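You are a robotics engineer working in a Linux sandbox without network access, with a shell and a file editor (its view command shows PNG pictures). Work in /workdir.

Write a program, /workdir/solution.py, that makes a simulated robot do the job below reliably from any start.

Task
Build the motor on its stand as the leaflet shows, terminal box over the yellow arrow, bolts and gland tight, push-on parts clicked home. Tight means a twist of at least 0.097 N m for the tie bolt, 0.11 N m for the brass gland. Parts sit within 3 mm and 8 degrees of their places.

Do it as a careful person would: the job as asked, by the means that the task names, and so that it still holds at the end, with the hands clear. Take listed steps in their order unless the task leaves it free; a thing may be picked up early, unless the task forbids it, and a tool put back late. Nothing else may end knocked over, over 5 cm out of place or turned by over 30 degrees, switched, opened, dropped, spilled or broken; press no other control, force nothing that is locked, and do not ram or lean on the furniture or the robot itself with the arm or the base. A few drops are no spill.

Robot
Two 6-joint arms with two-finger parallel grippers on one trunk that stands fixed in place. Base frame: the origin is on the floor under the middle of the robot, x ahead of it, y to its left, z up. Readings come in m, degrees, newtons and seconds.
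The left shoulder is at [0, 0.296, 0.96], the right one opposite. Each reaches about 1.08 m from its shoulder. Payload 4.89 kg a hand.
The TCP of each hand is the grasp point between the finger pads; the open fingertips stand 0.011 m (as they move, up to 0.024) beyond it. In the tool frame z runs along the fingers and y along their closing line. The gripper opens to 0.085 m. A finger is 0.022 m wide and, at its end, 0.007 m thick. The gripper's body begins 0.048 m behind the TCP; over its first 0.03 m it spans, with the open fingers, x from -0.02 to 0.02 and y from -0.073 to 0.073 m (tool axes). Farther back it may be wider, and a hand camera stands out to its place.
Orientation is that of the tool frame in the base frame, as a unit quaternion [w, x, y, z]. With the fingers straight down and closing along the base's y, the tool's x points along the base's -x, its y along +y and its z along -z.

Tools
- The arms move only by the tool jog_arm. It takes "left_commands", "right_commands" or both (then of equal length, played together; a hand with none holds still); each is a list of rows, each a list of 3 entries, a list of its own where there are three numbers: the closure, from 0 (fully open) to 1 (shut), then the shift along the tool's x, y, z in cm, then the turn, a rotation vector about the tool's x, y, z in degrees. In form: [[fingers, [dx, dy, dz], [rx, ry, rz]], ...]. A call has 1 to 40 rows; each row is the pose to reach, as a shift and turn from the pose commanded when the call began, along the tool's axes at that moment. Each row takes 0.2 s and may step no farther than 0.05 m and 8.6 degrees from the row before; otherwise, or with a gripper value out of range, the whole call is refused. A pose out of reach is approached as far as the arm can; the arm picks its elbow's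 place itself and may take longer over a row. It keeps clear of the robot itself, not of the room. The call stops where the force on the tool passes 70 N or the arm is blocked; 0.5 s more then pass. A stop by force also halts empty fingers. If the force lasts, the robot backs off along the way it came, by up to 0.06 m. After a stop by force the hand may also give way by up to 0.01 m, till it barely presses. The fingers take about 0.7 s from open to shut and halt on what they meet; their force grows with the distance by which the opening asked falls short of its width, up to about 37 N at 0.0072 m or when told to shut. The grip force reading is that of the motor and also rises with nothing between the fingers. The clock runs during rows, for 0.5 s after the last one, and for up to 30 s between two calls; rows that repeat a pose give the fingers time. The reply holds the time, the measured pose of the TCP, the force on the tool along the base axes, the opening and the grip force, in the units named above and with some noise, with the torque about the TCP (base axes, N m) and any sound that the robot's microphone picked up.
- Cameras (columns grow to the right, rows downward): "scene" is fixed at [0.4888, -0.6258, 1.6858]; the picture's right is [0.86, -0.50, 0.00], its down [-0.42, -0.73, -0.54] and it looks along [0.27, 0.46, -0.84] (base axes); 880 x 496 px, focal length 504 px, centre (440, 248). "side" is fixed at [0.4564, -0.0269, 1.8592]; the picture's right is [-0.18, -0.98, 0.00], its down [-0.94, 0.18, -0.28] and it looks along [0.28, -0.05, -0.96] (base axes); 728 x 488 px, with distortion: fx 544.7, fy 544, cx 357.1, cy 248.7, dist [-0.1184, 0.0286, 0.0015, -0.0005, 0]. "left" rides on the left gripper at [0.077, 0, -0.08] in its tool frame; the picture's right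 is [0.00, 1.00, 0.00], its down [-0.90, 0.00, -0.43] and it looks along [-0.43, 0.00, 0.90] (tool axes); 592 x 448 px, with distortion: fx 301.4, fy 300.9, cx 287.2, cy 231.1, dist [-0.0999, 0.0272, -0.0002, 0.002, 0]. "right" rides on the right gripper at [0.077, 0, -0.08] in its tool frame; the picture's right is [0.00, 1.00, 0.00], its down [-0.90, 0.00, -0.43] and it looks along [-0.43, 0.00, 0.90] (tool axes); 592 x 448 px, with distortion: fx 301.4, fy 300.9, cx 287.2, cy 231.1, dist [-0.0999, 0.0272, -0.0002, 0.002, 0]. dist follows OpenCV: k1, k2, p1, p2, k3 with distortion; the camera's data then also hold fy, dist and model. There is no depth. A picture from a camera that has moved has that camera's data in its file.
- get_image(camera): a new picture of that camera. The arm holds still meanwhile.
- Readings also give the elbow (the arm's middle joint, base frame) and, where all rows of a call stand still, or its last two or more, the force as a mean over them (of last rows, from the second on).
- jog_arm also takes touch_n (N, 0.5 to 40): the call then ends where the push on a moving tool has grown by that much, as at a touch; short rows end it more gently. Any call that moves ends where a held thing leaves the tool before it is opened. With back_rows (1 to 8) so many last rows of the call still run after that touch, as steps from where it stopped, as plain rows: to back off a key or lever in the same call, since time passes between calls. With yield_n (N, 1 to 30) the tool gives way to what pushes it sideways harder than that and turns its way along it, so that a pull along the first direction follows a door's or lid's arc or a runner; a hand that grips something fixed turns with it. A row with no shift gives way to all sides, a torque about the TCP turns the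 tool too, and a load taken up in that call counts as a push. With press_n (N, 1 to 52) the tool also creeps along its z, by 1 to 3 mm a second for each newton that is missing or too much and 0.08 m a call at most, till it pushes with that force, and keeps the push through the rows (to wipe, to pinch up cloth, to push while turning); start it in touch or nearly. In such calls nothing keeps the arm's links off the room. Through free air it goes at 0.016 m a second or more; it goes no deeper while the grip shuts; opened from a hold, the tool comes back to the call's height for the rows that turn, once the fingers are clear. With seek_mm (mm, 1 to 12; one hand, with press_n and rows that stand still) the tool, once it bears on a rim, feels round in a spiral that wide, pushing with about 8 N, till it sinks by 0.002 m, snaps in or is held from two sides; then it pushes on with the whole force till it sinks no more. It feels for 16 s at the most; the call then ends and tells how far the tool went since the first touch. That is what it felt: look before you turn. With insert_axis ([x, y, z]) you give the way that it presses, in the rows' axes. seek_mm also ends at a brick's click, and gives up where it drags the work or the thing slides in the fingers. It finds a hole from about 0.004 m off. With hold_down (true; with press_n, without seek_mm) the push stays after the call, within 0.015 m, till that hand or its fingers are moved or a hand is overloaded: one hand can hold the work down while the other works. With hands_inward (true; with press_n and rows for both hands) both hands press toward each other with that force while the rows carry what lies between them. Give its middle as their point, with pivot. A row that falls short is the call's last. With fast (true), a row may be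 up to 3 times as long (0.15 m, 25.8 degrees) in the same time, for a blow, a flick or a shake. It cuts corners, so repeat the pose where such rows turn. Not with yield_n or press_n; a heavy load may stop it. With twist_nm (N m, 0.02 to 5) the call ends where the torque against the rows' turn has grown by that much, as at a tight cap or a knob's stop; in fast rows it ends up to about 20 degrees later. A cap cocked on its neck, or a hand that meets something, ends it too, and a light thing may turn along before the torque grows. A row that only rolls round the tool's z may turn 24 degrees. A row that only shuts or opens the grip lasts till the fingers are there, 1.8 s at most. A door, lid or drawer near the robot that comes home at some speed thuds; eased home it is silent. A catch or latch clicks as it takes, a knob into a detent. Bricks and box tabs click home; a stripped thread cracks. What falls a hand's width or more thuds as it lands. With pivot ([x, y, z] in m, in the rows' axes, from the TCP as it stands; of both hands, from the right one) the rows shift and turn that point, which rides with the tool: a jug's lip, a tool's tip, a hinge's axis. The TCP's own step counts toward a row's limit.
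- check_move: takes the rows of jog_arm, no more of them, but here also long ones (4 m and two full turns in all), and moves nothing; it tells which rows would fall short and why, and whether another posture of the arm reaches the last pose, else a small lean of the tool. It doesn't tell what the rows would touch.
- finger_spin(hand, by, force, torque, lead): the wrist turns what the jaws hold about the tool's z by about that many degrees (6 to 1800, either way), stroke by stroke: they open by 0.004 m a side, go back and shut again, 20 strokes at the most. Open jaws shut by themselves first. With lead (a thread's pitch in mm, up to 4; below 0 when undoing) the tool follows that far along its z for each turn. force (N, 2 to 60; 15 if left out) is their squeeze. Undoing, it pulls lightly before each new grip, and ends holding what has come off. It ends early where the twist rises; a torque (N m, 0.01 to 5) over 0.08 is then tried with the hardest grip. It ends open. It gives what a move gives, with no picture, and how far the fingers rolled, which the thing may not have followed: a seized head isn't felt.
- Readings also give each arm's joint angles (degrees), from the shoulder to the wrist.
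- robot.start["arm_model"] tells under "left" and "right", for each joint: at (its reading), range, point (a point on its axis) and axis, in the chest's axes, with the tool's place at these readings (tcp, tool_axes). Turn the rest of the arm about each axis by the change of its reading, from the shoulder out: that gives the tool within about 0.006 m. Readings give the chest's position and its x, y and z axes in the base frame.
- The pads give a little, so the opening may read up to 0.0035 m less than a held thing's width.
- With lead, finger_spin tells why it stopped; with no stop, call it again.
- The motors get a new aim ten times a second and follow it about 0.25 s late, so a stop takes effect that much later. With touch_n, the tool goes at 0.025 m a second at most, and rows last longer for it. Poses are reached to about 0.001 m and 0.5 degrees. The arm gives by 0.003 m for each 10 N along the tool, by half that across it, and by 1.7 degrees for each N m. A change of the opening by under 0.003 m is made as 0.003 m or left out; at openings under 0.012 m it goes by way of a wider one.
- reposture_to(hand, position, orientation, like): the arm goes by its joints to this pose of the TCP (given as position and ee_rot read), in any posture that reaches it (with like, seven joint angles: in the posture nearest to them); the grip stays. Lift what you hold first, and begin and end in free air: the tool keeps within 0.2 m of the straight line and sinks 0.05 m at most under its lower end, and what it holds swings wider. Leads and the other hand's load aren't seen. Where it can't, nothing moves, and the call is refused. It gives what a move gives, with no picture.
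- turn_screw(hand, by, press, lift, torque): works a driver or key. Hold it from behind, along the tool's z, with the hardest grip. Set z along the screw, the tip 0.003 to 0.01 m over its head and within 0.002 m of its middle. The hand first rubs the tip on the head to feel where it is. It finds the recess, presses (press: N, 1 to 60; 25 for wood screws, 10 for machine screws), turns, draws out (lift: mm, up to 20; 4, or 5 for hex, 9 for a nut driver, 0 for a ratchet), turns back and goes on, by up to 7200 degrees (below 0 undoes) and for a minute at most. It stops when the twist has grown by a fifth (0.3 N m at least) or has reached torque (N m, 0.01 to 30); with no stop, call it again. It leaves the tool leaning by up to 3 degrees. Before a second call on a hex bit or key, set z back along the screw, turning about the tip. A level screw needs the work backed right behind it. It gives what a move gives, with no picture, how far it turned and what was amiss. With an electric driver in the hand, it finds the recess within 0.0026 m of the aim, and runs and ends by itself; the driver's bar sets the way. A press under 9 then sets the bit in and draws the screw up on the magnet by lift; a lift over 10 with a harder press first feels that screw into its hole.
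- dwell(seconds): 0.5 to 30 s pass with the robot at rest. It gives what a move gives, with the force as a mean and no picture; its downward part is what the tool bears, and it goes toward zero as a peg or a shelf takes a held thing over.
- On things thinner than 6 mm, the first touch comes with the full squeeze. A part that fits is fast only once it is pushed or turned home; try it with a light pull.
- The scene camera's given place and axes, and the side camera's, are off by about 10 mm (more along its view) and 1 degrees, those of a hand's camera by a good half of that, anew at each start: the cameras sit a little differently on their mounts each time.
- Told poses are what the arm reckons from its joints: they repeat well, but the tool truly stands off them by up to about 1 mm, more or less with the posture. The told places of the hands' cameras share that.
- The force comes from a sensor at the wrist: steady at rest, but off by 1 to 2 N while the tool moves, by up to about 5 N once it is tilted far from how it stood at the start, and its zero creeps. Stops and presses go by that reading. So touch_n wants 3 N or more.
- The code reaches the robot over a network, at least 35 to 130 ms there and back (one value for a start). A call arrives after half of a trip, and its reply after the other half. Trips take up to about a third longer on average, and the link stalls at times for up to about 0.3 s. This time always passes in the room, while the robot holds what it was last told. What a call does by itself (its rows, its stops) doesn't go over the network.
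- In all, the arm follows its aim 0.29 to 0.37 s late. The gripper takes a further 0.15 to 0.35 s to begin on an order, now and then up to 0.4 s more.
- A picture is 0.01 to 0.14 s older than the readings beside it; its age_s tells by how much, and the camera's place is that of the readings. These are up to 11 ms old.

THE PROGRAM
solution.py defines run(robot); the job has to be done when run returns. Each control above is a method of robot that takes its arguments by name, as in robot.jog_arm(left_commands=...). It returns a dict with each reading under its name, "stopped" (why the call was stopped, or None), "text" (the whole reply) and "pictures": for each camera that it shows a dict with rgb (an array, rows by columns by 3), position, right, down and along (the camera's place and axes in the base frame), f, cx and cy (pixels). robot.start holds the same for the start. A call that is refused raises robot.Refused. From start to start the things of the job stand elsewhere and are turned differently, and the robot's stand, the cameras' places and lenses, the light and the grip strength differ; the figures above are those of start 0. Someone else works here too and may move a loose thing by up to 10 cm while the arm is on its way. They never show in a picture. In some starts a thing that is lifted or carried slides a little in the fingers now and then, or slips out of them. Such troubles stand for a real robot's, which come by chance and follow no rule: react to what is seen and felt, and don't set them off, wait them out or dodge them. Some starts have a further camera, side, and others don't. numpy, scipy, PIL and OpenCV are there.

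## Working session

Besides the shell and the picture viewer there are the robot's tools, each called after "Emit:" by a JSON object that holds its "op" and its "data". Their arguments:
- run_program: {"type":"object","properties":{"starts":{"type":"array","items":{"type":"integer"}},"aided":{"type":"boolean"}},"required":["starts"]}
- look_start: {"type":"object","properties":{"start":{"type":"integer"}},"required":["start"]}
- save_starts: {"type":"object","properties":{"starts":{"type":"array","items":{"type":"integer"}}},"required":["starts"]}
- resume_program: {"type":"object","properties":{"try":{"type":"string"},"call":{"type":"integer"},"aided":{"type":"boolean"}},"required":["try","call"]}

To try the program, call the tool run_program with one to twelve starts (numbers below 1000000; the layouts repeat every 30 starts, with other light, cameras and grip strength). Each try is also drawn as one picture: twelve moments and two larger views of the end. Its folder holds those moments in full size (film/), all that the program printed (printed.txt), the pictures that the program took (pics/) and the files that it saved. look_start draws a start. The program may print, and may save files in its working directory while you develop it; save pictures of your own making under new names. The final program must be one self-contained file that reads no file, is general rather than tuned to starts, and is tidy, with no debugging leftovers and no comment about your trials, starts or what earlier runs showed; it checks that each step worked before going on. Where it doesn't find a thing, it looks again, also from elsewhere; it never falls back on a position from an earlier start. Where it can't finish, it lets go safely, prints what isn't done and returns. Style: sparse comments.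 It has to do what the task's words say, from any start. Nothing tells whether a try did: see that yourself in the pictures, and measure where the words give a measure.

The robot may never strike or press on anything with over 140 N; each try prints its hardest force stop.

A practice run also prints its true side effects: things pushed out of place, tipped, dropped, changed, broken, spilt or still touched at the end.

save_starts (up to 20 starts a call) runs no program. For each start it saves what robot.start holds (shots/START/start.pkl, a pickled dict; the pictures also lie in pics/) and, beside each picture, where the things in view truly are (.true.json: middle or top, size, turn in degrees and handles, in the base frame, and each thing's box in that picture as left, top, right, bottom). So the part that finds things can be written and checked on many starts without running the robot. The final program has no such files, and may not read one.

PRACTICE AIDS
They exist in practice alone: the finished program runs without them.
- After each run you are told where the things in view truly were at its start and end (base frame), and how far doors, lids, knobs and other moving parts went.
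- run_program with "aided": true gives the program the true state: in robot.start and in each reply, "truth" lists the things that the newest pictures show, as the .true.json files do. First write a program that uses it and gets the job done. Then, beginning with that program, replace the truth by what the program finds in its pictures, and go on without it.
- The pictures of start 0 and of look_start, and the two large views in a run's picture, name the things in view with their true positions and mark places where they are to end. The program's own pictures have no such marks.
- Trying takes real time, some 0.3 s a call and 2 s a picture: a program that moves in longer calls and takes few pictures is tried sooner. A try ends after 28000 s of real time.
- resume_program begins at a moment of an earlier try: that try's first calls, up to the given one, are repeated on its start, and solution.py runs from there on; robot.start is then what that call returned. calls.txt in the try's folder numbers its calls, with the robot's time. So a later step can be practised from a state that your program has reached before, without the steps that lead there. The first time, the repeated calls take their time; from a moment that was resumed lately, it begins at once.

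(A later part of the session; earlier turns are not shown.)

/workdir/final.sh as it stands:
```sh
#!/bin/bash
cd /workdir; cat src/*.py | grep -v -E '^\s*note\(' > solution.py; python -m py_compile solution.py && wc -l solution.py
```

```bash
cd /workdir && cat src/30_vision.py src/60_plan.py
```

```text
# ---------------------------------------------------------------- the hand

MOUNT = frame((0.0769, 0, -0.08), turn(Y, -25.45) @ np.c_[Y, -X, Z])
SIDEWAYS = frame(rotation=np.c_[Y, Z, X])


def tip_depth(opening):
    """How far the fingertips stand beyond the TCP."""
    return (np.sqrt(57.15 ** 2 - (opening / MM / 2 - 4.9) ** 2) - 31.9) * MM


@functools.cache
def hand_solids(width):
    """Both fingers, opened to that many mm, and the body: outlines in the tool's (y, z), raised along its x."""
    y, z = width / 2, tip_depth(width * MM) / MM
    finger = [(rectangle(y, y + 7, z - 37, z), 11), (rectangle(y + 7, y + 12.5, z - 37, z - 6.5), 8),
              ([(y + 1, z - 37), (6, -72), (20, -76), (y + 14, z - 37)], 19),
              ([(y + 10, z - 37), (y / 4 + 46, 1.3 * z - 104), (y / 4 + 60, 1.3 * z - 102), (y + 30, z - 43)], 15)]
    fingers = []
    for corners, half in finger:
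        corners = np.array(corners, float)
        fingers += [Prism(corners, -half, half, edges=''), Prism(corners[::-1] * (-1, 1), -half, half, edges='')]
    body = [Prism([(-42, -100), (42, -100), (42, -78), (22, -48), (-22, -48), (-42, -78)], -20, 20, edges=''),
            Prism(rectangle(-34, 34, -190, -99), -38, 38, edges=''),
            Prism(rectangle(-16, 16, -122, -82), -58, -30, edges=''),
            Prism(rectangle(-17, 17, -118, -80), 62, 101, edges='')]
    return fingers, body


@functools.cache
def hand_points(width):
    """Points on the fingers' ends and on the rest of the hand, in the tool's frame."""
    fingers, body = hand_solids(width)
    return [carry(SIDEWAYS, Shape(solids, (), spacing).points).astype(np.float32)
            for solids, spacing in ((fingers[:4], 4.5 * MM), (fingers[4:] + body, 13 * MM))]


# ---------------------------------------------------------------- pictures

class View:
    """One picture of a hand's camera, placed by the tool's pose and the hand's present calibration."""

    def __init__(self, picture, hand):
        self.rgb, self.hand, self.opening = picture['rgb'], hand, hand.opening
        self.focal = np.array([picture['f'], picture.get('fy', picture['f'])])
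        self.centre = np.array([picture['cx'], picture['cy']])
        self.dist = np.array(picture.get('dist', np.zeros(5)), float)
        axes = Rotation.from_matrix(np.c_[picture['right'], picture['down'], picture['along']]).as_matrix()
        self.tool, self.odd = frame(hand.pose[:3, 3], axes @ MOUNT[:3, :3].T), None
        self.fingers = hand_solids(round(hand.opening / MM))[0]
        self.held = [(hand.load.shape, self.tool @ hand.grip)] if hand.load else []
        smooth = cv2.GaussianBlur(np.sqrt(self.rgb.astype(np.float32) + 6) * 20, (0, 0), 0.6)
        gx, gy = (cv2.Scharr(smooth, -1, *d, scale=1 / 32) for d in ((1, 0), (0, 1)))
        self.tensor = np.dstack([(gx * gx).mean(2), (gx * gy).mean(2), (gy * gy).mean(2)])

    @property
    def pose(self):
        return self.tool @ self.hand.mount

    def project(self, points):
        local = carry(inverse(self.pose), points)
        depth = np.maximum(local[..., 2], 1e-3)
        x, y = np.clip(local[..., 0] / depth, -3, 3), np.clip(local[..., 1] / depth, -3, 3)
        k1, k2, p1, p2, _ = self.dist
        r2 = x * x + y * y
        scale = 1 + r2 * (k1 + k2 * r2)
        bent = x * scale + 2 * p1 * x * y + p2 * (r2 + 2 * x * x), y * scale + p1 * (r2 + 2 * y * y) + 2 * p2 * x * y
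        return np.stack(bent, -1) * self.focal + self.centre

    def directions(self, pixels):
        """Rays in the camera's own axes, with z = 1."""
        seen = ((np.asarray(pixels, float) - self.centre) / self.focal).reshape(-1, 1, 2)
        flat = cv2.undistortPoints(seen, np.eye(3), self.dist).reshape(-1, 2)
        return np.c_[flat, np.ones(len(flat))]

    def on_level(self, pixels, z):
        rays, eye = self.directions(pixels) @ self.pose[:3, :3].T, self.pose[:3, 3]
        return eye + rays * ((z - eye[2]) / np.minimum(rays[:, 2], -1e-3))[:, None]

    def inside(self, pixels, margin=3):
        size = np.array(self.rgb.shape[1::-1])
        return ((pixels > margin) & (pixels < size - 1 - margin)).all(-1)

    def sees(self, points, others=()):
        """Which points are in the picture, hidden neither by the fingers nor by others: (shape, pose) each."""
        eye = self.pose[:3, 3]
        seen = self.inside(self.project(points))
        back = inverse(self.tool @ SIDEWAYS)
        for solid in self.fingers:
            seen &= ~solid.hides(carry(back, eye), carry(back, points))
        for shape, pose in [*others, *self.held]:
            way, offset = points - eye, carry(pose, shape.middle) - eye
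            share = np.clip(way @ offset / (way * way).sum(1), 0, 1)
            near = seen & (norm(way * share[:, None] - offset) < shape.reach)
            if near.any():
                back = inverse(pose)
                seen[near] = ~shape.hides(carry(back, eye), carry(back, points[near]))
        return seen

    def sample(self, image, pixels, mode=cv2.INTER_LINEAR):
        flat = pixels.astype(np.float32).reshape(-1, 2)
        padded = np.pad(flat, ((0, -len(flat) % 1024 + 1024), (0, 0))).reshape(-1, 1024, 2)
        values = cv2.remap(image, padded, None, mode)
        return values.reshape(-1, *image.shape[2:])[:len(flat)].reshape(*pixels.shape[:-1], *image.shape[2:])

    def edge_strength(self, pixels, normals, offsets):
        """Contrast across a line, less the contrast along it, at those offsets from each pixel along its normal."""
        normals = normals[:, None]
        xx, xy, yy = np.moveaxis(self.sample(self.tensor, pixels[:, None] + offsets[:, None] * normals), -1, 0)
        across = xx * normals[..., 0] ** 2 + 2 * xy * normals[..., 0] * normals[..., 1] + yy * normals[..., 1] ** 2
        along = xx + yy - across
        return np.maximum(np.sqrt(np.maximum(across, 0)) - 0.7 * np.sqrt(np.maximum(along, 0)), 0)


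def edge_marks(shape, pose, view, others=()):
    """Visible edge points: place, pixel, normal in the picture, pixels per metre along that normal, weight."""
    eye = carry(inverse(pose), view.pose[:3, 3])
    marks = np.vstack(shape.edges(eye))
    marks = marks[~shape.hides(eye, marks[:, :3])]
    marks = marks[view.sees(carry(pose, marks[:, :3]), others)]
    points = carry(pose, marks[:, :3])
    pixels = view.project(points)
    slopes = np.stack([view.project(points + 1e-4 * axis) - pixels for axis in (X, Y, Z)], -1) / 1e-4
    along = np.einsum('nij,nj->ni', slopes, marks[:, 3:] @ pose[:3, :3].T)
    normals = unit(along[:, ::-1] * (1, -1))
    return points, pixels, normals, np.einsum('nij,ni->nj', slopes, normals), np.minimum(norm(along) * MM, 2)


def fit(shape, pose, views, spread, others=(), search=True, axes=np.eye(3)):
    """Lays a shape's edges on the pictures. spread: how far the pose may be off along the axes (mm) and about them
    (degrees). Returns the pose, the share of edges met and their whole length in pixels."""
    spread = np.maximum(np.array(spread, float) * np.repeat([MM, np.pi / 180], 3), 1e-7)
    random, moved, met = np.random.default_rng(0), np.zeros(6), 0.0
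    for scale in ((1, 0.4, 0.15) if search else ()) + (0, 0, 0):
        pivot = carry(pose, shape.middle)
        marks = [edge_marks(shape, pose, view, others) for view in views]
        points, _, _, slopes, weights = (np.concatenate(column) for column in zip(*marks))
        if weights.sum() < 8:
            return pose, 0.0, 0.0
        rows = np.c_[slopes @ axes, np.cross(points - pivot, slopes) @ axes]
        span = int(np.clip(np.percentile(norm(rows * spread), 90) * scale * 1.5 + 3, 3, 45))
        offsets = np.arange(-span, span + 0.1, 0.5)
        strength = np.vstack([view.edge_strength(pixels, normals, offsets)
                              for view, (_, pixels, normals, _, _) in zip(views, marks)])
        if scale:
            step = best_step(rows, strength, weights, spread * scale, random)
        else:
            step, met = settle_step(rows, strength, weights, offsets, spread, moved)
        pose, moved = nudged(pose, np.r_[axes @ step[:3], axes @ step[3:]], pivot), moved + step
    return pose, met, weights.sum()


def best_step(rows, strength, weights, spread, random):
    keep = slice(None, None, len(rows) // 400 + 1)
    rows, strength, weights = rows[keep], strength[keep], weights[keep]
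    merit, size = strength / (strength + 6), strength.shape[1]
    blurs = {}

    def scores(steps, blur):
        if blur not in blurs:
            blurs[blur] = cv2.GaussianBlur(merit, (8 * blur + 1, 1), blur).ravel()
        index = np.clip((2 * steps @ rows.T + size / 2).astype(int), 0, size - 1)
        return blurs[blur][index + size * np.arange(len(rows))] @ weights

    steps = np.vstack([np.zeros(6), random.uniform(-1, 1, (900, 6)) * spread])
    for width, blur in ((0.15, 1 + size // 30), (0.07, 1 + size // 60), (0.03, 1)):
        best = steps[np.argsort(-scores(steps, blur))[:12]]
        steps = np.vstack([best, np.repeat(best, 35, 0) + random.normal(size=(420, 6)) * width * spread])
    return steps[np.argmax(scores(steps, 1))]


def edge_peaks(strength, offsets):
    """Offset and height of the best edge near each mark."""
    inner = strength[:, 1:-1]
    peaks = (inner >= strength[:, :-2]) & (inner > strength[:, 2:])
    index = np.argmax(peaks * np.sqrt(inner) * np.exp(-offsets[1:-1] ** 2 / 6), 1)
    every = np.arange(len(index))
    a, b, c = (strength[every, index + k] for k in range(3))
    found = peaks[every, index]
    return (offsets[index + 1] + 0.25 * (a - c) / np.minimum(a - 2 * b + c, -1e-6)) * found, b * found


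def settle_step(rows, strength, weights, offsets, spread, moved):
    errors, height = edge_peaks(strength, offsets)
    step = np.zeros(6)
    for _ in range(4):
        trust = weights * height / (height + 6) / (1 + ((errors - rows @ step) / 0.7) ** 2) * 0.2
        weighted = rows.T * trust
        step = np.linalg.solve(weighted @ rows + np.diag(spread ** -2), weighted @ errors - moved / spread ** 2)
    return step, np.average((np.abs(errors - rows @ step) < 1.2) & (height > 2.5), weights=weights)



# ---------------------------------------------------------------- room for the hand

FINE = 1 * MM
MARGINS = (1, 3, 6, 10)
TIP_COSTS, BODY_COSTS = (np.inf, 4, 1.2, 0.3), (np.inf, 30, 3, 0.6)
STEEPEST = 53
# The least rating of a fit, and that for a bolt in a known place, of which little shows.
SURE, FAINT = 0.65, 0.38


class Thing:
    def __init__(self, name, pose, lost=False):
        self.name, self.kind, self.pose, self.lost = name, name.split()[-1], pose, lost
        self.shape, self.loose = SHAPES[self.kind], name not in ('tray', 'stand')
        self.least_rating = FAINT if self.kind == 'bolt' else SURE
        self.seen_by, self.tried = None, []

    @property
    def middle(self):
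        return carry(self.pose, self.shape.middle)


class Relief:
    """The height of all that stands on the bench, widened by each of the margins."""

    def __init__(self, ground, things):
        heights = ground.copy()
        for shape, pose in things:
            points = carry(pose, shape.dense).astype(np.float32)
            np.maximum.at(heights, cell_of(points, FINE, heights.shape), points[:, 2])
        self.bare, self.levels = heights, []
        for margin, grow in zip(MARGINS, np.diff(MARGINS, prepend=0)):
            heights = cv2.dilate(heights, disc(grow))
            self.levels.append(heights + (0.6 + 0.25 * margin) * MM)
        self.coarse = cv2.dilate(heights[::10, ::10], disc(1))
        self.far = cv2.dilate(self.coarse, disc(5))

    def crowding(self, tools, opening):
        """For each tool pose, a cost that grows as the hand comes nearer to anything."""
        total, tools = np.zeros(len(tools)), tools.astype(np.float32)
        for points, costs in zip(hand_points(round(opening / MM)), (TIP_COSTS, BODY_COSTS)):
            world = points @ tools[:, :3, :3].transpose(0, 2, 1) + tools[:, None, :3, 3]
            under = self.coarse[cell_of(world, 10 * FINE, self.coarse.shape)]
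            owner, index = np.nonzero(world[..., 2] < under + 4 * MM)
            world, cost = world[owner, index], np.zeros(len(tools))
            for level, value in zip(self.levels[::-1], costs[::-1]):
                hit = world[:, 2] < level[cell_of(world, FINE, level.shape)]
                owner, world = owner[hit], world[hit]
                cost[owner] = value
            total += cost
        return total

    def depth(self, points, wide=False):
        """How far the lowest of the points lies under the heights round it."""
        level = self.far if wide else self.coarse
        return (level[cell_of(points, 10 * FINE, level.shape)] - points[..., 2]).max(-1)


# ---------------------------------------------------------------- grasps

def handles(kind):
    """Places for the pads (mm): point, closing line, width, how far the tips pass and stand beside the point, cost."""
    usual = (0, -7, 7) if kind in ('gland', 'block', 'capacitor', *RINGS) else (0,)

    def across(width, *spots, lines=(90,), cost=0, slides=usual):
        return [((0, 0, z), (*polar(1, a), 0), width, bite, slide, cost + extra)
                for z, bite, extra in spots for a in lines for slide in slides]

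    def endwise(height, *bites):
        return [((0, 0, height / 2), (0, 0, sign), height, bite, slide, 1 + (5 - bite) / 1.5)
                for sign in (-1, 1) for bite in bites for slide in usual]

    return {
        'flange': across(42, (15, 4, 0), (16, 2.5, 2), lines=range(0, 90, 15)),
        'bearing': across(32, (5, 4.5, 0), (7, 4, 0.7), (7.5, 2.5, 3)),
        'stator': [((*polar(radius, a), z), (*polar(sign, a), 0), width + slack, 6, 0,
                    cost + extra + abs(wrapped(a + 90)) / 45)
                   for radius, width, angles, cost in ((36.5, 33.5, QUARTERS, 0), (31.4, 23.7, range(45, 360, 90), 2))
                   for a in angles for sign in (-1, 1) for z, slack, extra in ((57, 0, 0), (62, 2.5, 6))],
        'rotor': across(11.5, (150, 12, 0)) + across(44, (80, 10, 2), (86, 6, 3), (66, 4, 6), (78, 3, 6)),
        'washer': across(30, (2, 3.5, 0), (2.5, 2.5, 1.5), (2.5, 1.2, 6)),
        'shield': across(42, (20, 5, 0), (21, 3, 2), lines=range(0, 90, 15)),
        'bolt': across(13, (92, 6, 0), (94, 3, 2), lines=(30,)) + across(15, (92, 4, 8), lines=(0,))
        + across(15, (92, 3, 8), lines=(0,), slides=(-8.5, 8.5))
        + across(13, (92, 3, 8), lines=(30,), slides=(-8.5, 8.5))
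        + across(5.2, (64, 3, 10), lines=(0,), slides=(0, -7, 7)) + across(5.2, (64, 2, 12), lines=(12, 48)),
        'capacitor': across(30, (46, 8, 0), (50, 4, 1), (30, 8, 1), (10, 4, 4)) + endwise(56, 3, -4),
        'block': across(22, (29, 3, 1), (24, 5, 0), (17, 6, 0), (7, 4, 1)) + endwise(34, 5, -4)
        + across(32, (29, 3, 1), (24, 5, 0), (17, 6, 0), lines=(0,), cost=0.3),
        'gland': across(20, (15, 4, 0), (17, 2, 1), lines=(30,)) + across(23, (15, 4, 2), (17, 2, 3), lines=(0,))
        + endwise(30.3, 3, -1.5),
        'lid': across(36, (19, 2, 2), (16, 3, 1), (11, 5, 0), (6, 3, 1), (3, 2, 2)) + endwise(22, 5)
        + [((0, y, z), X, 44, bite, 0, cost + abs(y) / 8) for y in (-9, 0, 9)
           for z, bite, cost in ((19, 2, 2), (16, 3, 1), (11, 5, 0), (4, 2, 2))],
        'seal': across(22, (4, 4.5, 0), (5, 3.5, 1.5), (5.5, 2, 7)),
        'fan': across(24, (21, 5, 0), (23, 3, 1)),
        'collar': across(18.6, (4, 4.5, 0), (5, 3.5, 1.5), (5.5, 2, 7)),
        'cowl': across(33.2, (80, 6, 0), (82, 4, 1)),
    }[kind]


GAPS = ((8 * MM, 0), (4 * MM, 1.5), (2 * MM, 5))


@functools.cache
def grasps(kind):
    """Tool poses in the part's frame, with the width, the gap to leave on each side and a cost for each."""
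    shape, rows = SHAPES[kind], []
    leans = (8, 15, 22, 30, 37) + (() if kind in LEVEL else (45, 52, 60, 75, 90, 105, 120, 135, 150, 165))
    for point, line, width, bite, slide, cost in handles(kind):
        for lean in (0, 180) + leans + tuple(-a for a in leans):
            along = turn(line, lean) @ (X if abs(line[2]) else -Z)
            tip = (point + bite * along + slide * np.cross(line, along)) * MM
            tool = frame(tip - tip_depth(width * MM) * along, np.c_[np.cross(line, along), line, along])
            for gap, extra in GAPS:
                near = [shape.distance(carry(tool, points)).min()
                        for opening in (width + 2, width + 2 * gap / MM) for points in hand_points(round(opening))]
                if min(near[::2]) > 0.4 * MM and min(near[1::2]) > 4 * MM:
                    rows.append((tool, width * MM, gap, cost + extra + abs(slide) / 2))
    return [np.array(column) for column in zip(*rows)]


def alike(kind, pose):
    """The poses that cannot be told from this one."""
    period = PERIODS.get(kind, 0)
    if not period and abs(pose[2, 2]) < 0.99:
        pose = pose @ frame(rotation=turn(Z, heading(pose[2, :2])))
    return np.array([pose @ frame(rotation=turn(Z, a)) for a in range(0, 360, period or 15)])


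class Stop:
    """A pose of a part, with the cheapest way for each hand to hold it there by each grasp.
    With a guide, the part goes into or over that thing for the last `depth` of its way down.
    With skews, wide open fingers may also come that many degrees askew and turn the part as they shut.
    Tool poses like those already tried cost more."""

    def __init__(self, kind, pose, relief, hands, cost=0, guide=None, depth=0, holds=None, skews=(), tried=()):
        self.cost, self.guide, self.depth, square = cost, guide, depth, alike(kind, pose)
        self.poses = np.vstack([square] + [alike(kind, swung(pose, Z, a, centre_of(kind, pose))) for a in skews])
        self.holds, self.widths, self.gaps, extra = holds or grasps(kind)
        tools = self.poses[:, None] @ self.holds
        lean, tilt = angle(tools[..., :3, 2], -Z), np.abs(90 - angle(tools[..., :3, 1], Z))
        own = np.where((lean < STEEPEST) & (tilt < 35), (lean / 16) ** 2 + (tilt / 10) ** 2 + extra, np.inf)
        own[len(square):] += np.where(self.gaps == GAPS[0][0], 12, np.inf)
        for tool in tried:
            parallel = (np.abs(tools[..., :3, 1] @ tool[:3, 1]) > 0.93) & (tools[..., :3, 2] @ tool[:3, 2] > 0.96)
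            own += 6 * (parallel & (norm(tools[..., :3, 3] - tool[:3, 3]) < 15 * MM))
        if kind == 'rotor' and pose[2, 2] < 0.9:
            own[:, self.widths < 0.02] = np.inf  # a lying rotor would swing down from a grip on its shaft
        body = carry(pose, SHAPES[kind].points)
        rise = max(relief.depth(body), 0) + 20 * MM
        costs, possible = np.full((len(hands), *own.shape), np.inf), np.isfinite(own)
        for hand, strain in zip(hands, costs):
            strain[possible] = hand.strain(tools[possible], relief, rise)
        possible = np.isfinite(costs.min(0))
        for width, gap in set(zip(self.widths, self.gaps)):
            chosen = possible & (self.widths == width) & (self.gaps == gap)
            own[chosen] += np.maximum(*(relief.crowding(tools[chosen], width + slack) for slack in (0, 2 * gap)))
        costs += own
        # Grasps that differ in the gap alone are the same hold, so each takes the best gap of its kin.
        kin = np.unique(self.holds.round(6), axis=0, return_inverse=True)[1].ravel()
        self.choices = [[min((table[:, g].min(), table[:, g].argmin(), g) for g in np.flatnonzero(kin == hold))
                         for hold in range(kin.max() + 1)] for table in costs]
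        self.costs = np.array(self.choices)[..., 0]

    def way(self, hand, hold):
        """The part's pose, the tool's pose, the width and the gap."""
        _, k, g = self.choices[hand][hold]
        return self.poses[k], self.poses[k] @ self.holds[g], self.widths[g], self.gaps[g]


def first_move(start, goals, rests):
    """The cheapest chain of carries from start to one of the goals: its cost, and its first hand, hold and stop."""
    stops = goals + rests
    onward = np.array([stop.cost if stop in goals else np.inf for stop in stops])
    costs, extra = np.array([stop.costs for stop in stops]), np.array([stop.cost for stop in stops])
    for _ in range(3):
        cheapest = (costs + onward[:, None, None]).min(0)
        onward = np.minimum(onward, (costs + cheapest).min((1, 2)) + extra)
    total = costs + onward[:, None, None] + start.costs
    index, hand, hold = np.unravel_index(total.argmin(), total.shape)
    return total.min(), hand, hold, stops[index]
```

```bash
cd /workdir && cat src/50_find.py
```

```text
# ---------------------------------------------------------------- finding things

BENCH = 0.725
CELL = 2 * MM
CORNER = np.array([0.4, -0.8])
GRID = np.stack(np.meshgrid(np.arange(0.4, 1.3, CELL), np.arange(-0.8, 0.9, CELL), indexing='ij'), -1)
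HIDDEN = 255


def cell_of(points, size=CELL, cells=GRID.shape[:2]):
    index = np.rint((points[..., :2] - CORNER) / size).astype(int)
    return np.clip(index[..., 0], 0, cells[0] - 1), np.clip(index[..., 1], 0, cells[1] - 1)


def disc(radius):
    return cv2.getStructuringElement(cv2.MORPH_ELLIPSE, (2 * round(radius) + 1,) * 2)


def colour_table(views):
    """Log-likelihood of each paint for each colour code of one camera; its last column is that of the best paint."""
    rgb = np.vstack([view.rgb[::4, ::4].reshape(-1, 3) for view in views]).astype(float)
    bench = np.median(rgb[(rgb[:, 1] > 1.07 * rgb[:, 0]) & (rgb[:, 1] > 1.02 * rgb[:, 2])], 0) + 8

    def tones(rgb):
        red, green, blue = np.log((rgb + 8) / bench).T
        return np.c_[(red + green + blue) / 3, red - green, blue - green]

    seen, columns = tones(np.indices((64, 64, 64)).reshape(3, -1).T * 4 + 1.5), []
    for light, red, blue, *spread in PAINTS.values():
        shown = np.minimum(np.exp(np.array([[red, 0, blue]]) + light - (red + blue) / 3) * bench - 8, 255)
        columns.append(-4 * np.log1p((((seen - tones(shown)) / spread) ** 2).sum(1) / 5) - np.log(spread).sum())
    mirrored = np.max([columns[PAINT_NAMES.index(name)] for name in ('white', 'grey', 'dark', 'bench')], 0)
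    columns[PAINT_NAMES.index('steel')] = np.maximum(columns[PAINT_NAMES.index('steel')], mirrored - 1)
    return np.array(columns + [np.max(columns, 0)], np.float32).T.copy()


def colour_codes(rgb):
    return (rgb // 4) @ np.array([4096, 64, 1])


def draw_ground(view, things, bench_outline=None):
    """Notes in the view how unlike bare ground each pixel is (0 to 1; below 0 where a known thing hides the ground)."""
    ground = np.full(view.rgb.shape[:2], 0 if bench_outline is None else HIDDEN, np.uint8)
    eye, ahead = view.pose[:3, 3], view.pose[:3, 2]

    def fill(points, value):
        points = points[(points - eye) @ ahead > 0.01]
        if len(points) > 2:
            cv2.fillConvexPoly(ground, cv2.convexHull(np.rint(view.project(points)).astype(np.int32)), value)

    if bench_outline is not None:
        pixels = np.dstack(np.meshgrid(*(np.arange(0, size, 4) + 1.5 for size in ground.shape[::-1]))).reshape(-1, 2)
        on = bench_outline[cell_of(view.on_level(pixels, BENCH))].reshape(-(-ground.shape[0] // 4), -1)
        ground[cv2.resize(on.astype(np.uint8), ground.shape[::-1], interpolation=cv2.INTER_NEAREST) > 0] = 0
    solids = [(carry(pose, solid.hull), solid.paint) for shape, pose in things for solid in shape.solids]
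    for hull, paint in sorted(solids, key=lambda solid: solid[0][:, 2].max()):
        fill(hull, PAINT_NAMES.index(paint) if paint in ('grey', 'iron') else HIDDEN)
    for solid in view.fingers:
        fill(carry(view.tool @ SIDEWAYS, solid.hull), HIDDEN)
    known = (ground != HIDDEN) & (cv2.dilate(ground, disc(1)) == cv2.erode(ground, disc(1)))
    table, codes = view.hand.colours, colour_codes(view.rgb)
    texture = cv2.GaussianBlur(np.sqrt(view.tensor[..., 0] + view.tensor[..., 2]) * known, (0, 0), 1.5)
    odd = np.maximum((table[codes, -1] - table[codes, ground * known]) / 2.5, texture / 4 - 1)
    for paint in np.unique(ground[known & (ground > 0)]):
        light = np.log(view.rgb[ground == paint].mean(1) + 8)
        light -= np.median(light)
        odd[ground == paint] = np.max([odd[ground == paint], light / 0.12 - 1, -light / 0.3 - 1.5], 0)
    view.odd = np.where(known, np.clip(odd, 0, 1), -1).astype(np.float32)


def evidence(view, points, paints):
    """How much better those paints explain the picture at these points than the ground does, and which are seen."""
    pixels, table = view.project(points), view.hand.colours
    odd, codes = view.sample(view.odd, pixels, cv2.INTER_NEAREST), colour_codes(view.sample(view.rgb, pixels))
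    seen = view.inside(pixels) & (odd >= 0)
    return np.clip((table[codes, paints] - table[codes, -1] + 2.5 * odd) / 2, -1, 1) * seen, seen


def survey_level(views, heights, paint):
    """Mean evidence for a paint at those heights, over every second cell."""
    points = np.dstack([GRID, heights])[::2, ::2]
    total, count = np.zeros((2, *points.shape[:2]), np.float32)
    for view in views:
        near = norm(points[..., :2] - view.pose[:2, 3]) < 1.4 * (view.pose[2, 3] - BENCH)
        gain, seen = evidence(view, points[near], paint)
        total[near] += gain
        count[near] += seen
    return (total - 0.2 * (count == 0)) / (count + 0.5)


def bench_map(views):
    """The bench top's outline, and what stands at its back: the leaflet and bins."""
    green, count = np.zeros((2, *GRID.shape[:2]), np.float32)
    points = np.dstack([GRID, np.full(GRID.shape[:2], BENCH)])
    for view in views:
        draw_ground(view, [])
        near = norm(GRID - view.pose[:2, 3]) < 0.65
        pixels = view.project(points[near])
        seen = view.inside(pixels) & (view.sample(view.odd, pixels, cv2.INTER_NEAREST) >= 0)
        fits = view.hand.colours[colour_codes(view.sample(view.rgb, pixels))]
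        green[near] += seen & (fits[:, 0] == fits[:, -1])
        count[near] += seen
    bare = cv2.morphologyEx((green > 0.3 * count).astype(np.uint8), cv2.MORPH_OPEN, disc(3))
    _, labels, stats, _ = cv2.connectedComponentsWithStats(bare)
    top = labels == 1 + np.argmax(stats[1:, cv2.CC_STAT_AREA])
    outline = cv2.fillConvexPoly(np.zeros_like(bare), cv2.convexHull(cv2.findNonZero(top.astype(np.uint8))), 1)
    covered = (outline & ~top).astype(np.uint8)
    covered[GRID[..., 0] > 1.2] |= 1 - outline[GRID[..., 0] > 1.2]
    _, labels = cv2.connectedComponents(cv2.morphologyEx(covered, cv2.MORPH_OPEN, disc(25)))
    backdrop = np.isin(labels, labels[(GRID[..., 0] > 1.2) & (labels > 0)]).astype(np.uint8)
    return outline > 0, cv2.dilate(backdrop, disc(11)) & covered > 0


def best_views(views, point, count):
    """The views that show the point nearest and most from above."""
    showing = [view for view in views if view.sees(point[None])[0] and view.inside(view.project(point), 8)]
    return sorted(showing, key=lambda view: norm((view.pose[:3, 3] - point) * (1.5, 1.5, 1)))[:count]


def colour_scores(shape, pose, shifts, views, limit=70):
    """Mean evidence over the shape's visible surface, for each shift of the pose."""
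    total = np.zeros(len(shifts))
    for view in views:
        eye = carry(inverse(pose), view.pose[:3, 3])
        facing = (unit(eye - shape.points) * shape.normals).sum(1)
        chosen = np.flatnonzero(facing > 0.15)
        chosen = chosen[::len(chosen) // limit + 1]
        chosen = chosen[~shape.hides(eye, shape.points[chosen])]
        gain, _ = evidence(view, carry(pose, shape.points[chosen]) + shifts[:, None], shape.paints[chosen])
        total += gain @ facing[chosen] / (facing[chosen].sum() + 1e-9)
    return total / max(len(views), 1)


def clearance(shape, pose, support):
    """How far the shape is above the support; below 0 if it is sunk into it."""
    points = carry(pose, shape.points)
    least = np.min([support[cell_of(points + offset)] for offset in 3 * MM * np.array([X, -X, Y, -Y])], 0)
    return (points[:, 2] - least).min()


def lowered(shape, pose, support):
    return shifted(pose, -clearance(shape, pose, support) * Z)


def resting(shape, rotation, place, support):
    """The pose with its middle over the place."""
    return lowered(shape, frame((*(place[:2] - (rotation @ shape.middle)[:2]), BENCH), rotation), support)


def leans(kind, place, support):
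    """Level and, if the place is by the edge of a plate, tipped over that edge."""
    ring = np.array([polar(0.8 * SHAPES[kind].reach, a) for a in range(0, 360, 15)])
    heights = support[cell_of(place + ring)]
    if kind in LEVEL or np.ptp(heights) == 0:
        return [UP]
    return [UP, turn(np.cross(unit(np.r_[(heights - heights.mean()) @ ring, 0]), Z), 17)]


def rotations(kind):
    period = PERIODS.get(kind, 0)
    for rest in RESTS.get(kind, (UP,)):
        turns = (period if kind != 'gland' else 0) if abs(rest[2, 2]) > 0.9 else 360
        yield from (turn(Z, a) @ rest for a in range(0, max(turns, 1), 15))


def centre_of(kind, pose):
    return carry(pose, CORES[kind].hull.mean(0))


def likely_places(kind, views, allowed, support):
    """Peaks of the paint of the part's most telling solid, at its height in each way that the part may lie."""
    shape, core, places, chosen = SHAPES[kind], CORES[kind], [], []
    radius, bore = np.median(np.ptp(core.hull, axis=0)) / 2, getattr(core, 'bore', 0) * (kind == 'stator')
    half = int(1.5 * radius / (2 * CELL)) + 2
    rho = norm(np.indices((2 * half + 1,) * 2).T - half) * 2 * CELL
    inner, outer = (rho <= radius) & (rho >= bore), rho > radius + 2 * CELL
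    ups = [rest[2] for rest in RESTS.get(kind, (UP,))]
    for height in {round((core.hull @ up).max() - (shape.points @ up).min(), 2) for up in ups}:
        level = survey_level(views, support + height, PAINT_NAMES.index(core.paint))
        around = cv2.filter2D(np.maximum(level, 0), -1, outer / outer.sum())
        level = cv2.filter2D(level, -1, inner / inner.sum()) - 0.6 * around
        level[~allowed[::2, ::2]] = -9
        peaks = np.argwhere((level == cv2.dilate(level, disc(min(radius / (2 * CELL), 10)))) & (level > -0.5))
        places += [(level[i, j], GRID[2 * i, 2 * j]) for i, j in peaks]
    for _, place in sorted(places, key=first, reverse=True)[:60]:
        if all(norm(place - other) > 10 * MM for other in chosen):
            chosen.append(place)
    return chosen


def judged(shape, pose, views, spread, others, axes=UP):
    """Fits the pose. Returns its rating by edges and colours, the pose, and how much of its edges is seen."""
    pose, met, length = fit(shape, pose, views, spread, others, axes=axes)
    return met + 0.4 * colour_scores(shape, pose, np.zeros((1, 3)), views, 300)[0], pose, length


def likeliest(trials):
    """Of fits to the same views, the one that explains the most."""
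    usual = np.mean([length for _, _, length in trials]) + 1
    return max(trials, key=lambda trial: (trial[0] - 0.75) * (1 + trial[2] / usual))[:2]


def screw_contrast(pose, views):
    """Above 0 where the pictures show the block's screws on its top, below 0 where they show that face plain."""
    screws, gaps = (np.array([(x, y, 34) for x in xs for y in (-5, 5)]) * MM for xs in ((-10, 0, 10), (-5, 5)))
    total = 0
    for view in views:
        way = view.pose[:3, 3] - carry(pose, screws.mean(0))
        area = unit(way) @ pose[:3, 2] / norm(way) ** 2
        if area > 2 and view.sees(carry(pose, screws)).mean() > 0.6:
            tones = [np.log(view.sample(view.rgb, view.project(carry(pose, spots))) + 8.0).mean(0)
                     for spots in (screws, gaps)]
            total += area * np.clip((tones[0] - tones[1]) @ (-1, 1, 0) / 0.04 - 1, -1, 1)
    return total


def screws_on_top(pose, views, others):
    """The block fits its outline in four ways; this is the one that agrees with its screws."""
    shape = SHAPES['block']
    ways = [swung(pose, pose[:3, 1], a, carry(pose, shape.middle)) for a in QUARTERS]
    ways = [fit(shape, way, views[:4], (1, 1, 1, 2, 2, 2), others, False)[0] for way in ways]
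    return max(ways, key=lambda way: screw_contrast(way, views) - (way[2, 2] < -0.7))


def bosses_lined_up(pose, views, others):
    """The flange looks nearly the same at any turn; this is the one that agrees best with its bosses and holes."""
    ways = [pose @ frame(rotation=turn(Z, a)) for a in range(0, 90, 9)]
    return max((judged(SHAPES['flange'], way, views[:4], (1, 1, 0, 0, 0, 5), others) for way in ways), key=first)[1]


def levelled(kind, pose):
    """The nearest pose in which the part rests on a level top."""
    up, facet = pose[2, :3], {60: 60, 180: 90}.get(PERIODS.get(kind), 1e-6)
    lying = np.r_[polar(1, heading(up) - wrapped(heading(up) - 90, facet)), RESTS['bolt'][0][2, 2] * (kind == 'bolt')]
    flat = np.sign(up[2]) * Z if abs(up[2]) > 0.7 else lying
    return swung(pose, np.cross(pose[:3, :3] @ flat, Z), angle(up, flat), centre_of(kind, pose))


def explain(kind, guesses, views, others, support, slide):
    """The best fit from the guesses (likeliest first) and from its quarter turns, with its rating.
    Doubted are poses that are hidden, sunk or afloat, and bolts, since any long edge looks like one."""
    shape, free = SHAPES[kind], np.array((slide, slide, 5, 14, 14, 15))
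    usual = free * (1, 1, 0, 0, 0, 1) if kind in LEVEL else free

    def trial(pose, spread, doubt=0.0):
        rating, pose, length = judged(shape, pose, views[:4], spread, others)
        points = carry(pose, shape.points[::len(shape.points) // 60 + 1])
        doubt += np.interp(max(view.sees(points, others).mean() for view in views[:4]), (0.2, 0.55), (0.8, 0))
        doubt += np.interp(clearance(shape, pose, support) / MM, (-20, -3, 3, 12), (0.5, 0, 0, 0.1))
        return rating - doubt - 0.2 * (kind == 'bolt'), pose, length

    trials = [trial(pose, usual) for pose in guesses[:3]]
    if max(trials, key=first)[0] < 0.45:
        return 0, None
    trials += [trial(pose, usual) for pose in guesses[3:9]]
    pose = likeliest(trials)[1]
    if kind in LEVEL:
        trials.append(trial(pose, free / 2, 0.08))
    else:
        turns = [swung(pose, axis, a, centre_of(kind, pose)) for axis in pose[:3, :3].T for a in QUARTERS[1:]]
        trials += [trial(lowered(shape, way, support), free, 0.03) for way in turns]
    pose = likeliest(trials)[1]
    rating, pose = likeliest(trials + [trial(pose, share * usual) for share in (0.3, 0.6, 1.2)])
    level = levelled(kind, pose)
    if 1 < apart(level, pose)[1] < 18:
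        level_rating, level, _ = trial(level, (5, 5, 2, 0, 0, 15))
        if level_rating > rating - 0.05:
            rating, pose = max(rating, level_rating), level
    by_details = {'block': screws_on_top, 'flange': bosses_lined_up}.get(kind)
    return rating, by_details(pose, views, others) if by_details else pose


def tidied(kind, pose, support):
    """The pose set level and down on the support, where it nearly is."""
    shape = SHAPES[kind]
    if kind in RINGS and pose[2, 2] < 0:
        pose = swung(pose, pose[:3, 0], 180, centre_of(kind, pose))
    hard_to_see = kind in (*RINGS, 'gland') and np.ptp(support[cell_of(carry(pose, shape.points))]) == 0
    if apart(level := levelled(kind, pose), pose)[1] < (18 if hard_to_see else 4.5):
        pose = level
    return lowered(shape, pose, support) if abs(clearance(shape, pose, support)) < 3.5 * MM else pose


def find(kind, views, others, allowed, support):
    """The best pose of that kind of thing in the views, with its rating."""
    shape, best = SHAPES[kind], (0, None)
    steps = np.linspace(-1, 1, 7) * max(0.25 * shape.reach, 9 * MM)
    shifts, slide = np.array([(x, y, 0) for x in steps for y in steps]), max(steps[1] - steps[0], 6 * MM) / MM
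    for place in likely_places(kind, views, allowed, support)[:14]:
        near, guesses, kept = best_views(views, np.r_[place, support[cell_of(place)] + 0.02], 8), [], []
        for lean, rotation in itertools.product(leans(kind, place, support), rotations(kind)) if near else ():
            middle = place + (rotation @ (shape.middle - CORES[kind].hull.mean(0)))[:2]
            pose = resting(shape, lean @ rotation, middle, support)
            scores = colour_scores(shape, pose, shifts, near[:4])
            guesses.append((scores.max(), shifted(pose, shifts[scores.argmax()])))
        for score, pose in sorted(guesses, key=first, reverse=True):
            if score > -0.2 and all(apart(pose, other)[1] > 16 for other in kept):
                kept.append(pose)
        if kept:
            best = max(best, explain(kind, kept, near, others, support, slide), key=first)
        if best[0] > 0.8:
            break
    return best


def upright_bolt(pose, views, others):
    return likeliest([judged(SHAPES['bolt'], pose, views, (s, s, s, s, s, 30), others) for s in (1, 2, 4)])


def held_pose(kind, view, others):
    """The pose of the part between the fingers, with its rating. It may have slid, or swung about the closing line."""
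    (shape, known), view.held = view.held[0], []
    draw_ground(view, [])
    closing, tip = view.tool[:3, 1], tip_depth(view.opening)
    across = unit(np.cross(closing, Z))
    axes = np.c_[across, closing, np.cross(across, closing)]
    face = np.array([(x, 0, -z) for x in range(-11, 12, 2) for z in range(0, 37, 2)]) * MM
    pads = [carry(view.tool, face + (0, side * view.opening / 2, tip)) for side in (-1, 1)]

    def trial(guess, spread, doubt):
        rating, pose, length = judged(shape, guess, [view], spread, others, axes)
        gap = max(shape.distance(carry(inverse(pose), pad)).min() for pad in pads)
        fell_back = apart(pose, known)[1] < 10 < apart(guess, known)[1]
        return rating - doubt - 0.15 * fell_back - np.interp(gap / MM, (2.5, 6), (0, 0.6)), pose, length

    slid, pivot = shifted(known, -4 * MM * Z), carry(view.tool, (tip - 5 * MM) * Z)
    trials = [trial(known, (0.7, 0.5, 0.7, 1, 2, 1), 0), trial(slid, (0.4, 0.4, 8, 0.7, 1, 0.7), 0.05),
              trial(slid, (0.5, 0.5, 8, 1.5, 7, 2), 0.14), trial(known, (4, 0.5, 2, 3, 3, 8), 0.25)]
    trials += [trial(swung(slid, closing, a, pivot), (6, 0.5, 7, 1, 12, 2), 0.15 + abs(a) / 400)
               for a in (-80, -60, -40, -20, 20, 40, 60, 80)]
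    if kind == 'gland':
        trials.append(trial(swung(known, closing, 180, centre_of(kind, known)), (2, 0.5, 2, 1, 3, 1), 0.1))
    note('held', *[f'{t[0]:.2f}' for t in trials])
    rating, pose = likeliest(trials)
    view.held = [(shape, pose)]
    return rating, pose


def pose_on_axis(kind, pose, height, views, others):
    """The best fit of a part at that pose, or stuck up to that much above it, with its rating."""
    shape, yaw = SHAPES[kind], 30 if PERIODS.get(kind) == 60 else 2 * (kind in PERIODS)
    for view in views:
        draw_ground(view, [])
    trials = [judged(shape, pose, views, (1.5, 1.5, 2, 1.5, 1.5, yaw), others)]
    for rise in np.arange(-4 * MM, height + 8 * MM, 8 * MM):
        rating, stuck, length = judged(shape, shifted(pose, rise * Z), views, (4, 4, 5, 12, 12, yaw), others)
        trials.append((rating - 0.14, stuck, length))
    note('axis', *[f'{t[0]:.2f}' for t in trials])
    return likeliest(trials)
```

```bash
cd /workdir && ./final.sh && python tmp/lint.py; awk 'length>120' solution.py | wc -l; grep -n -E "note|truth|open\(|pickle|import os" solution.py | head; cp solution.py tmp/final_v2.py; md5sum solution.py
```

```text
2019 solution.py
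unused eye in contours
0
1895:        """Looks whether the part is down in its place, from all sides if it seems not to be, and notes where it is."""
3b43381bffba2bb6b080253e1097c421  solution.py
```

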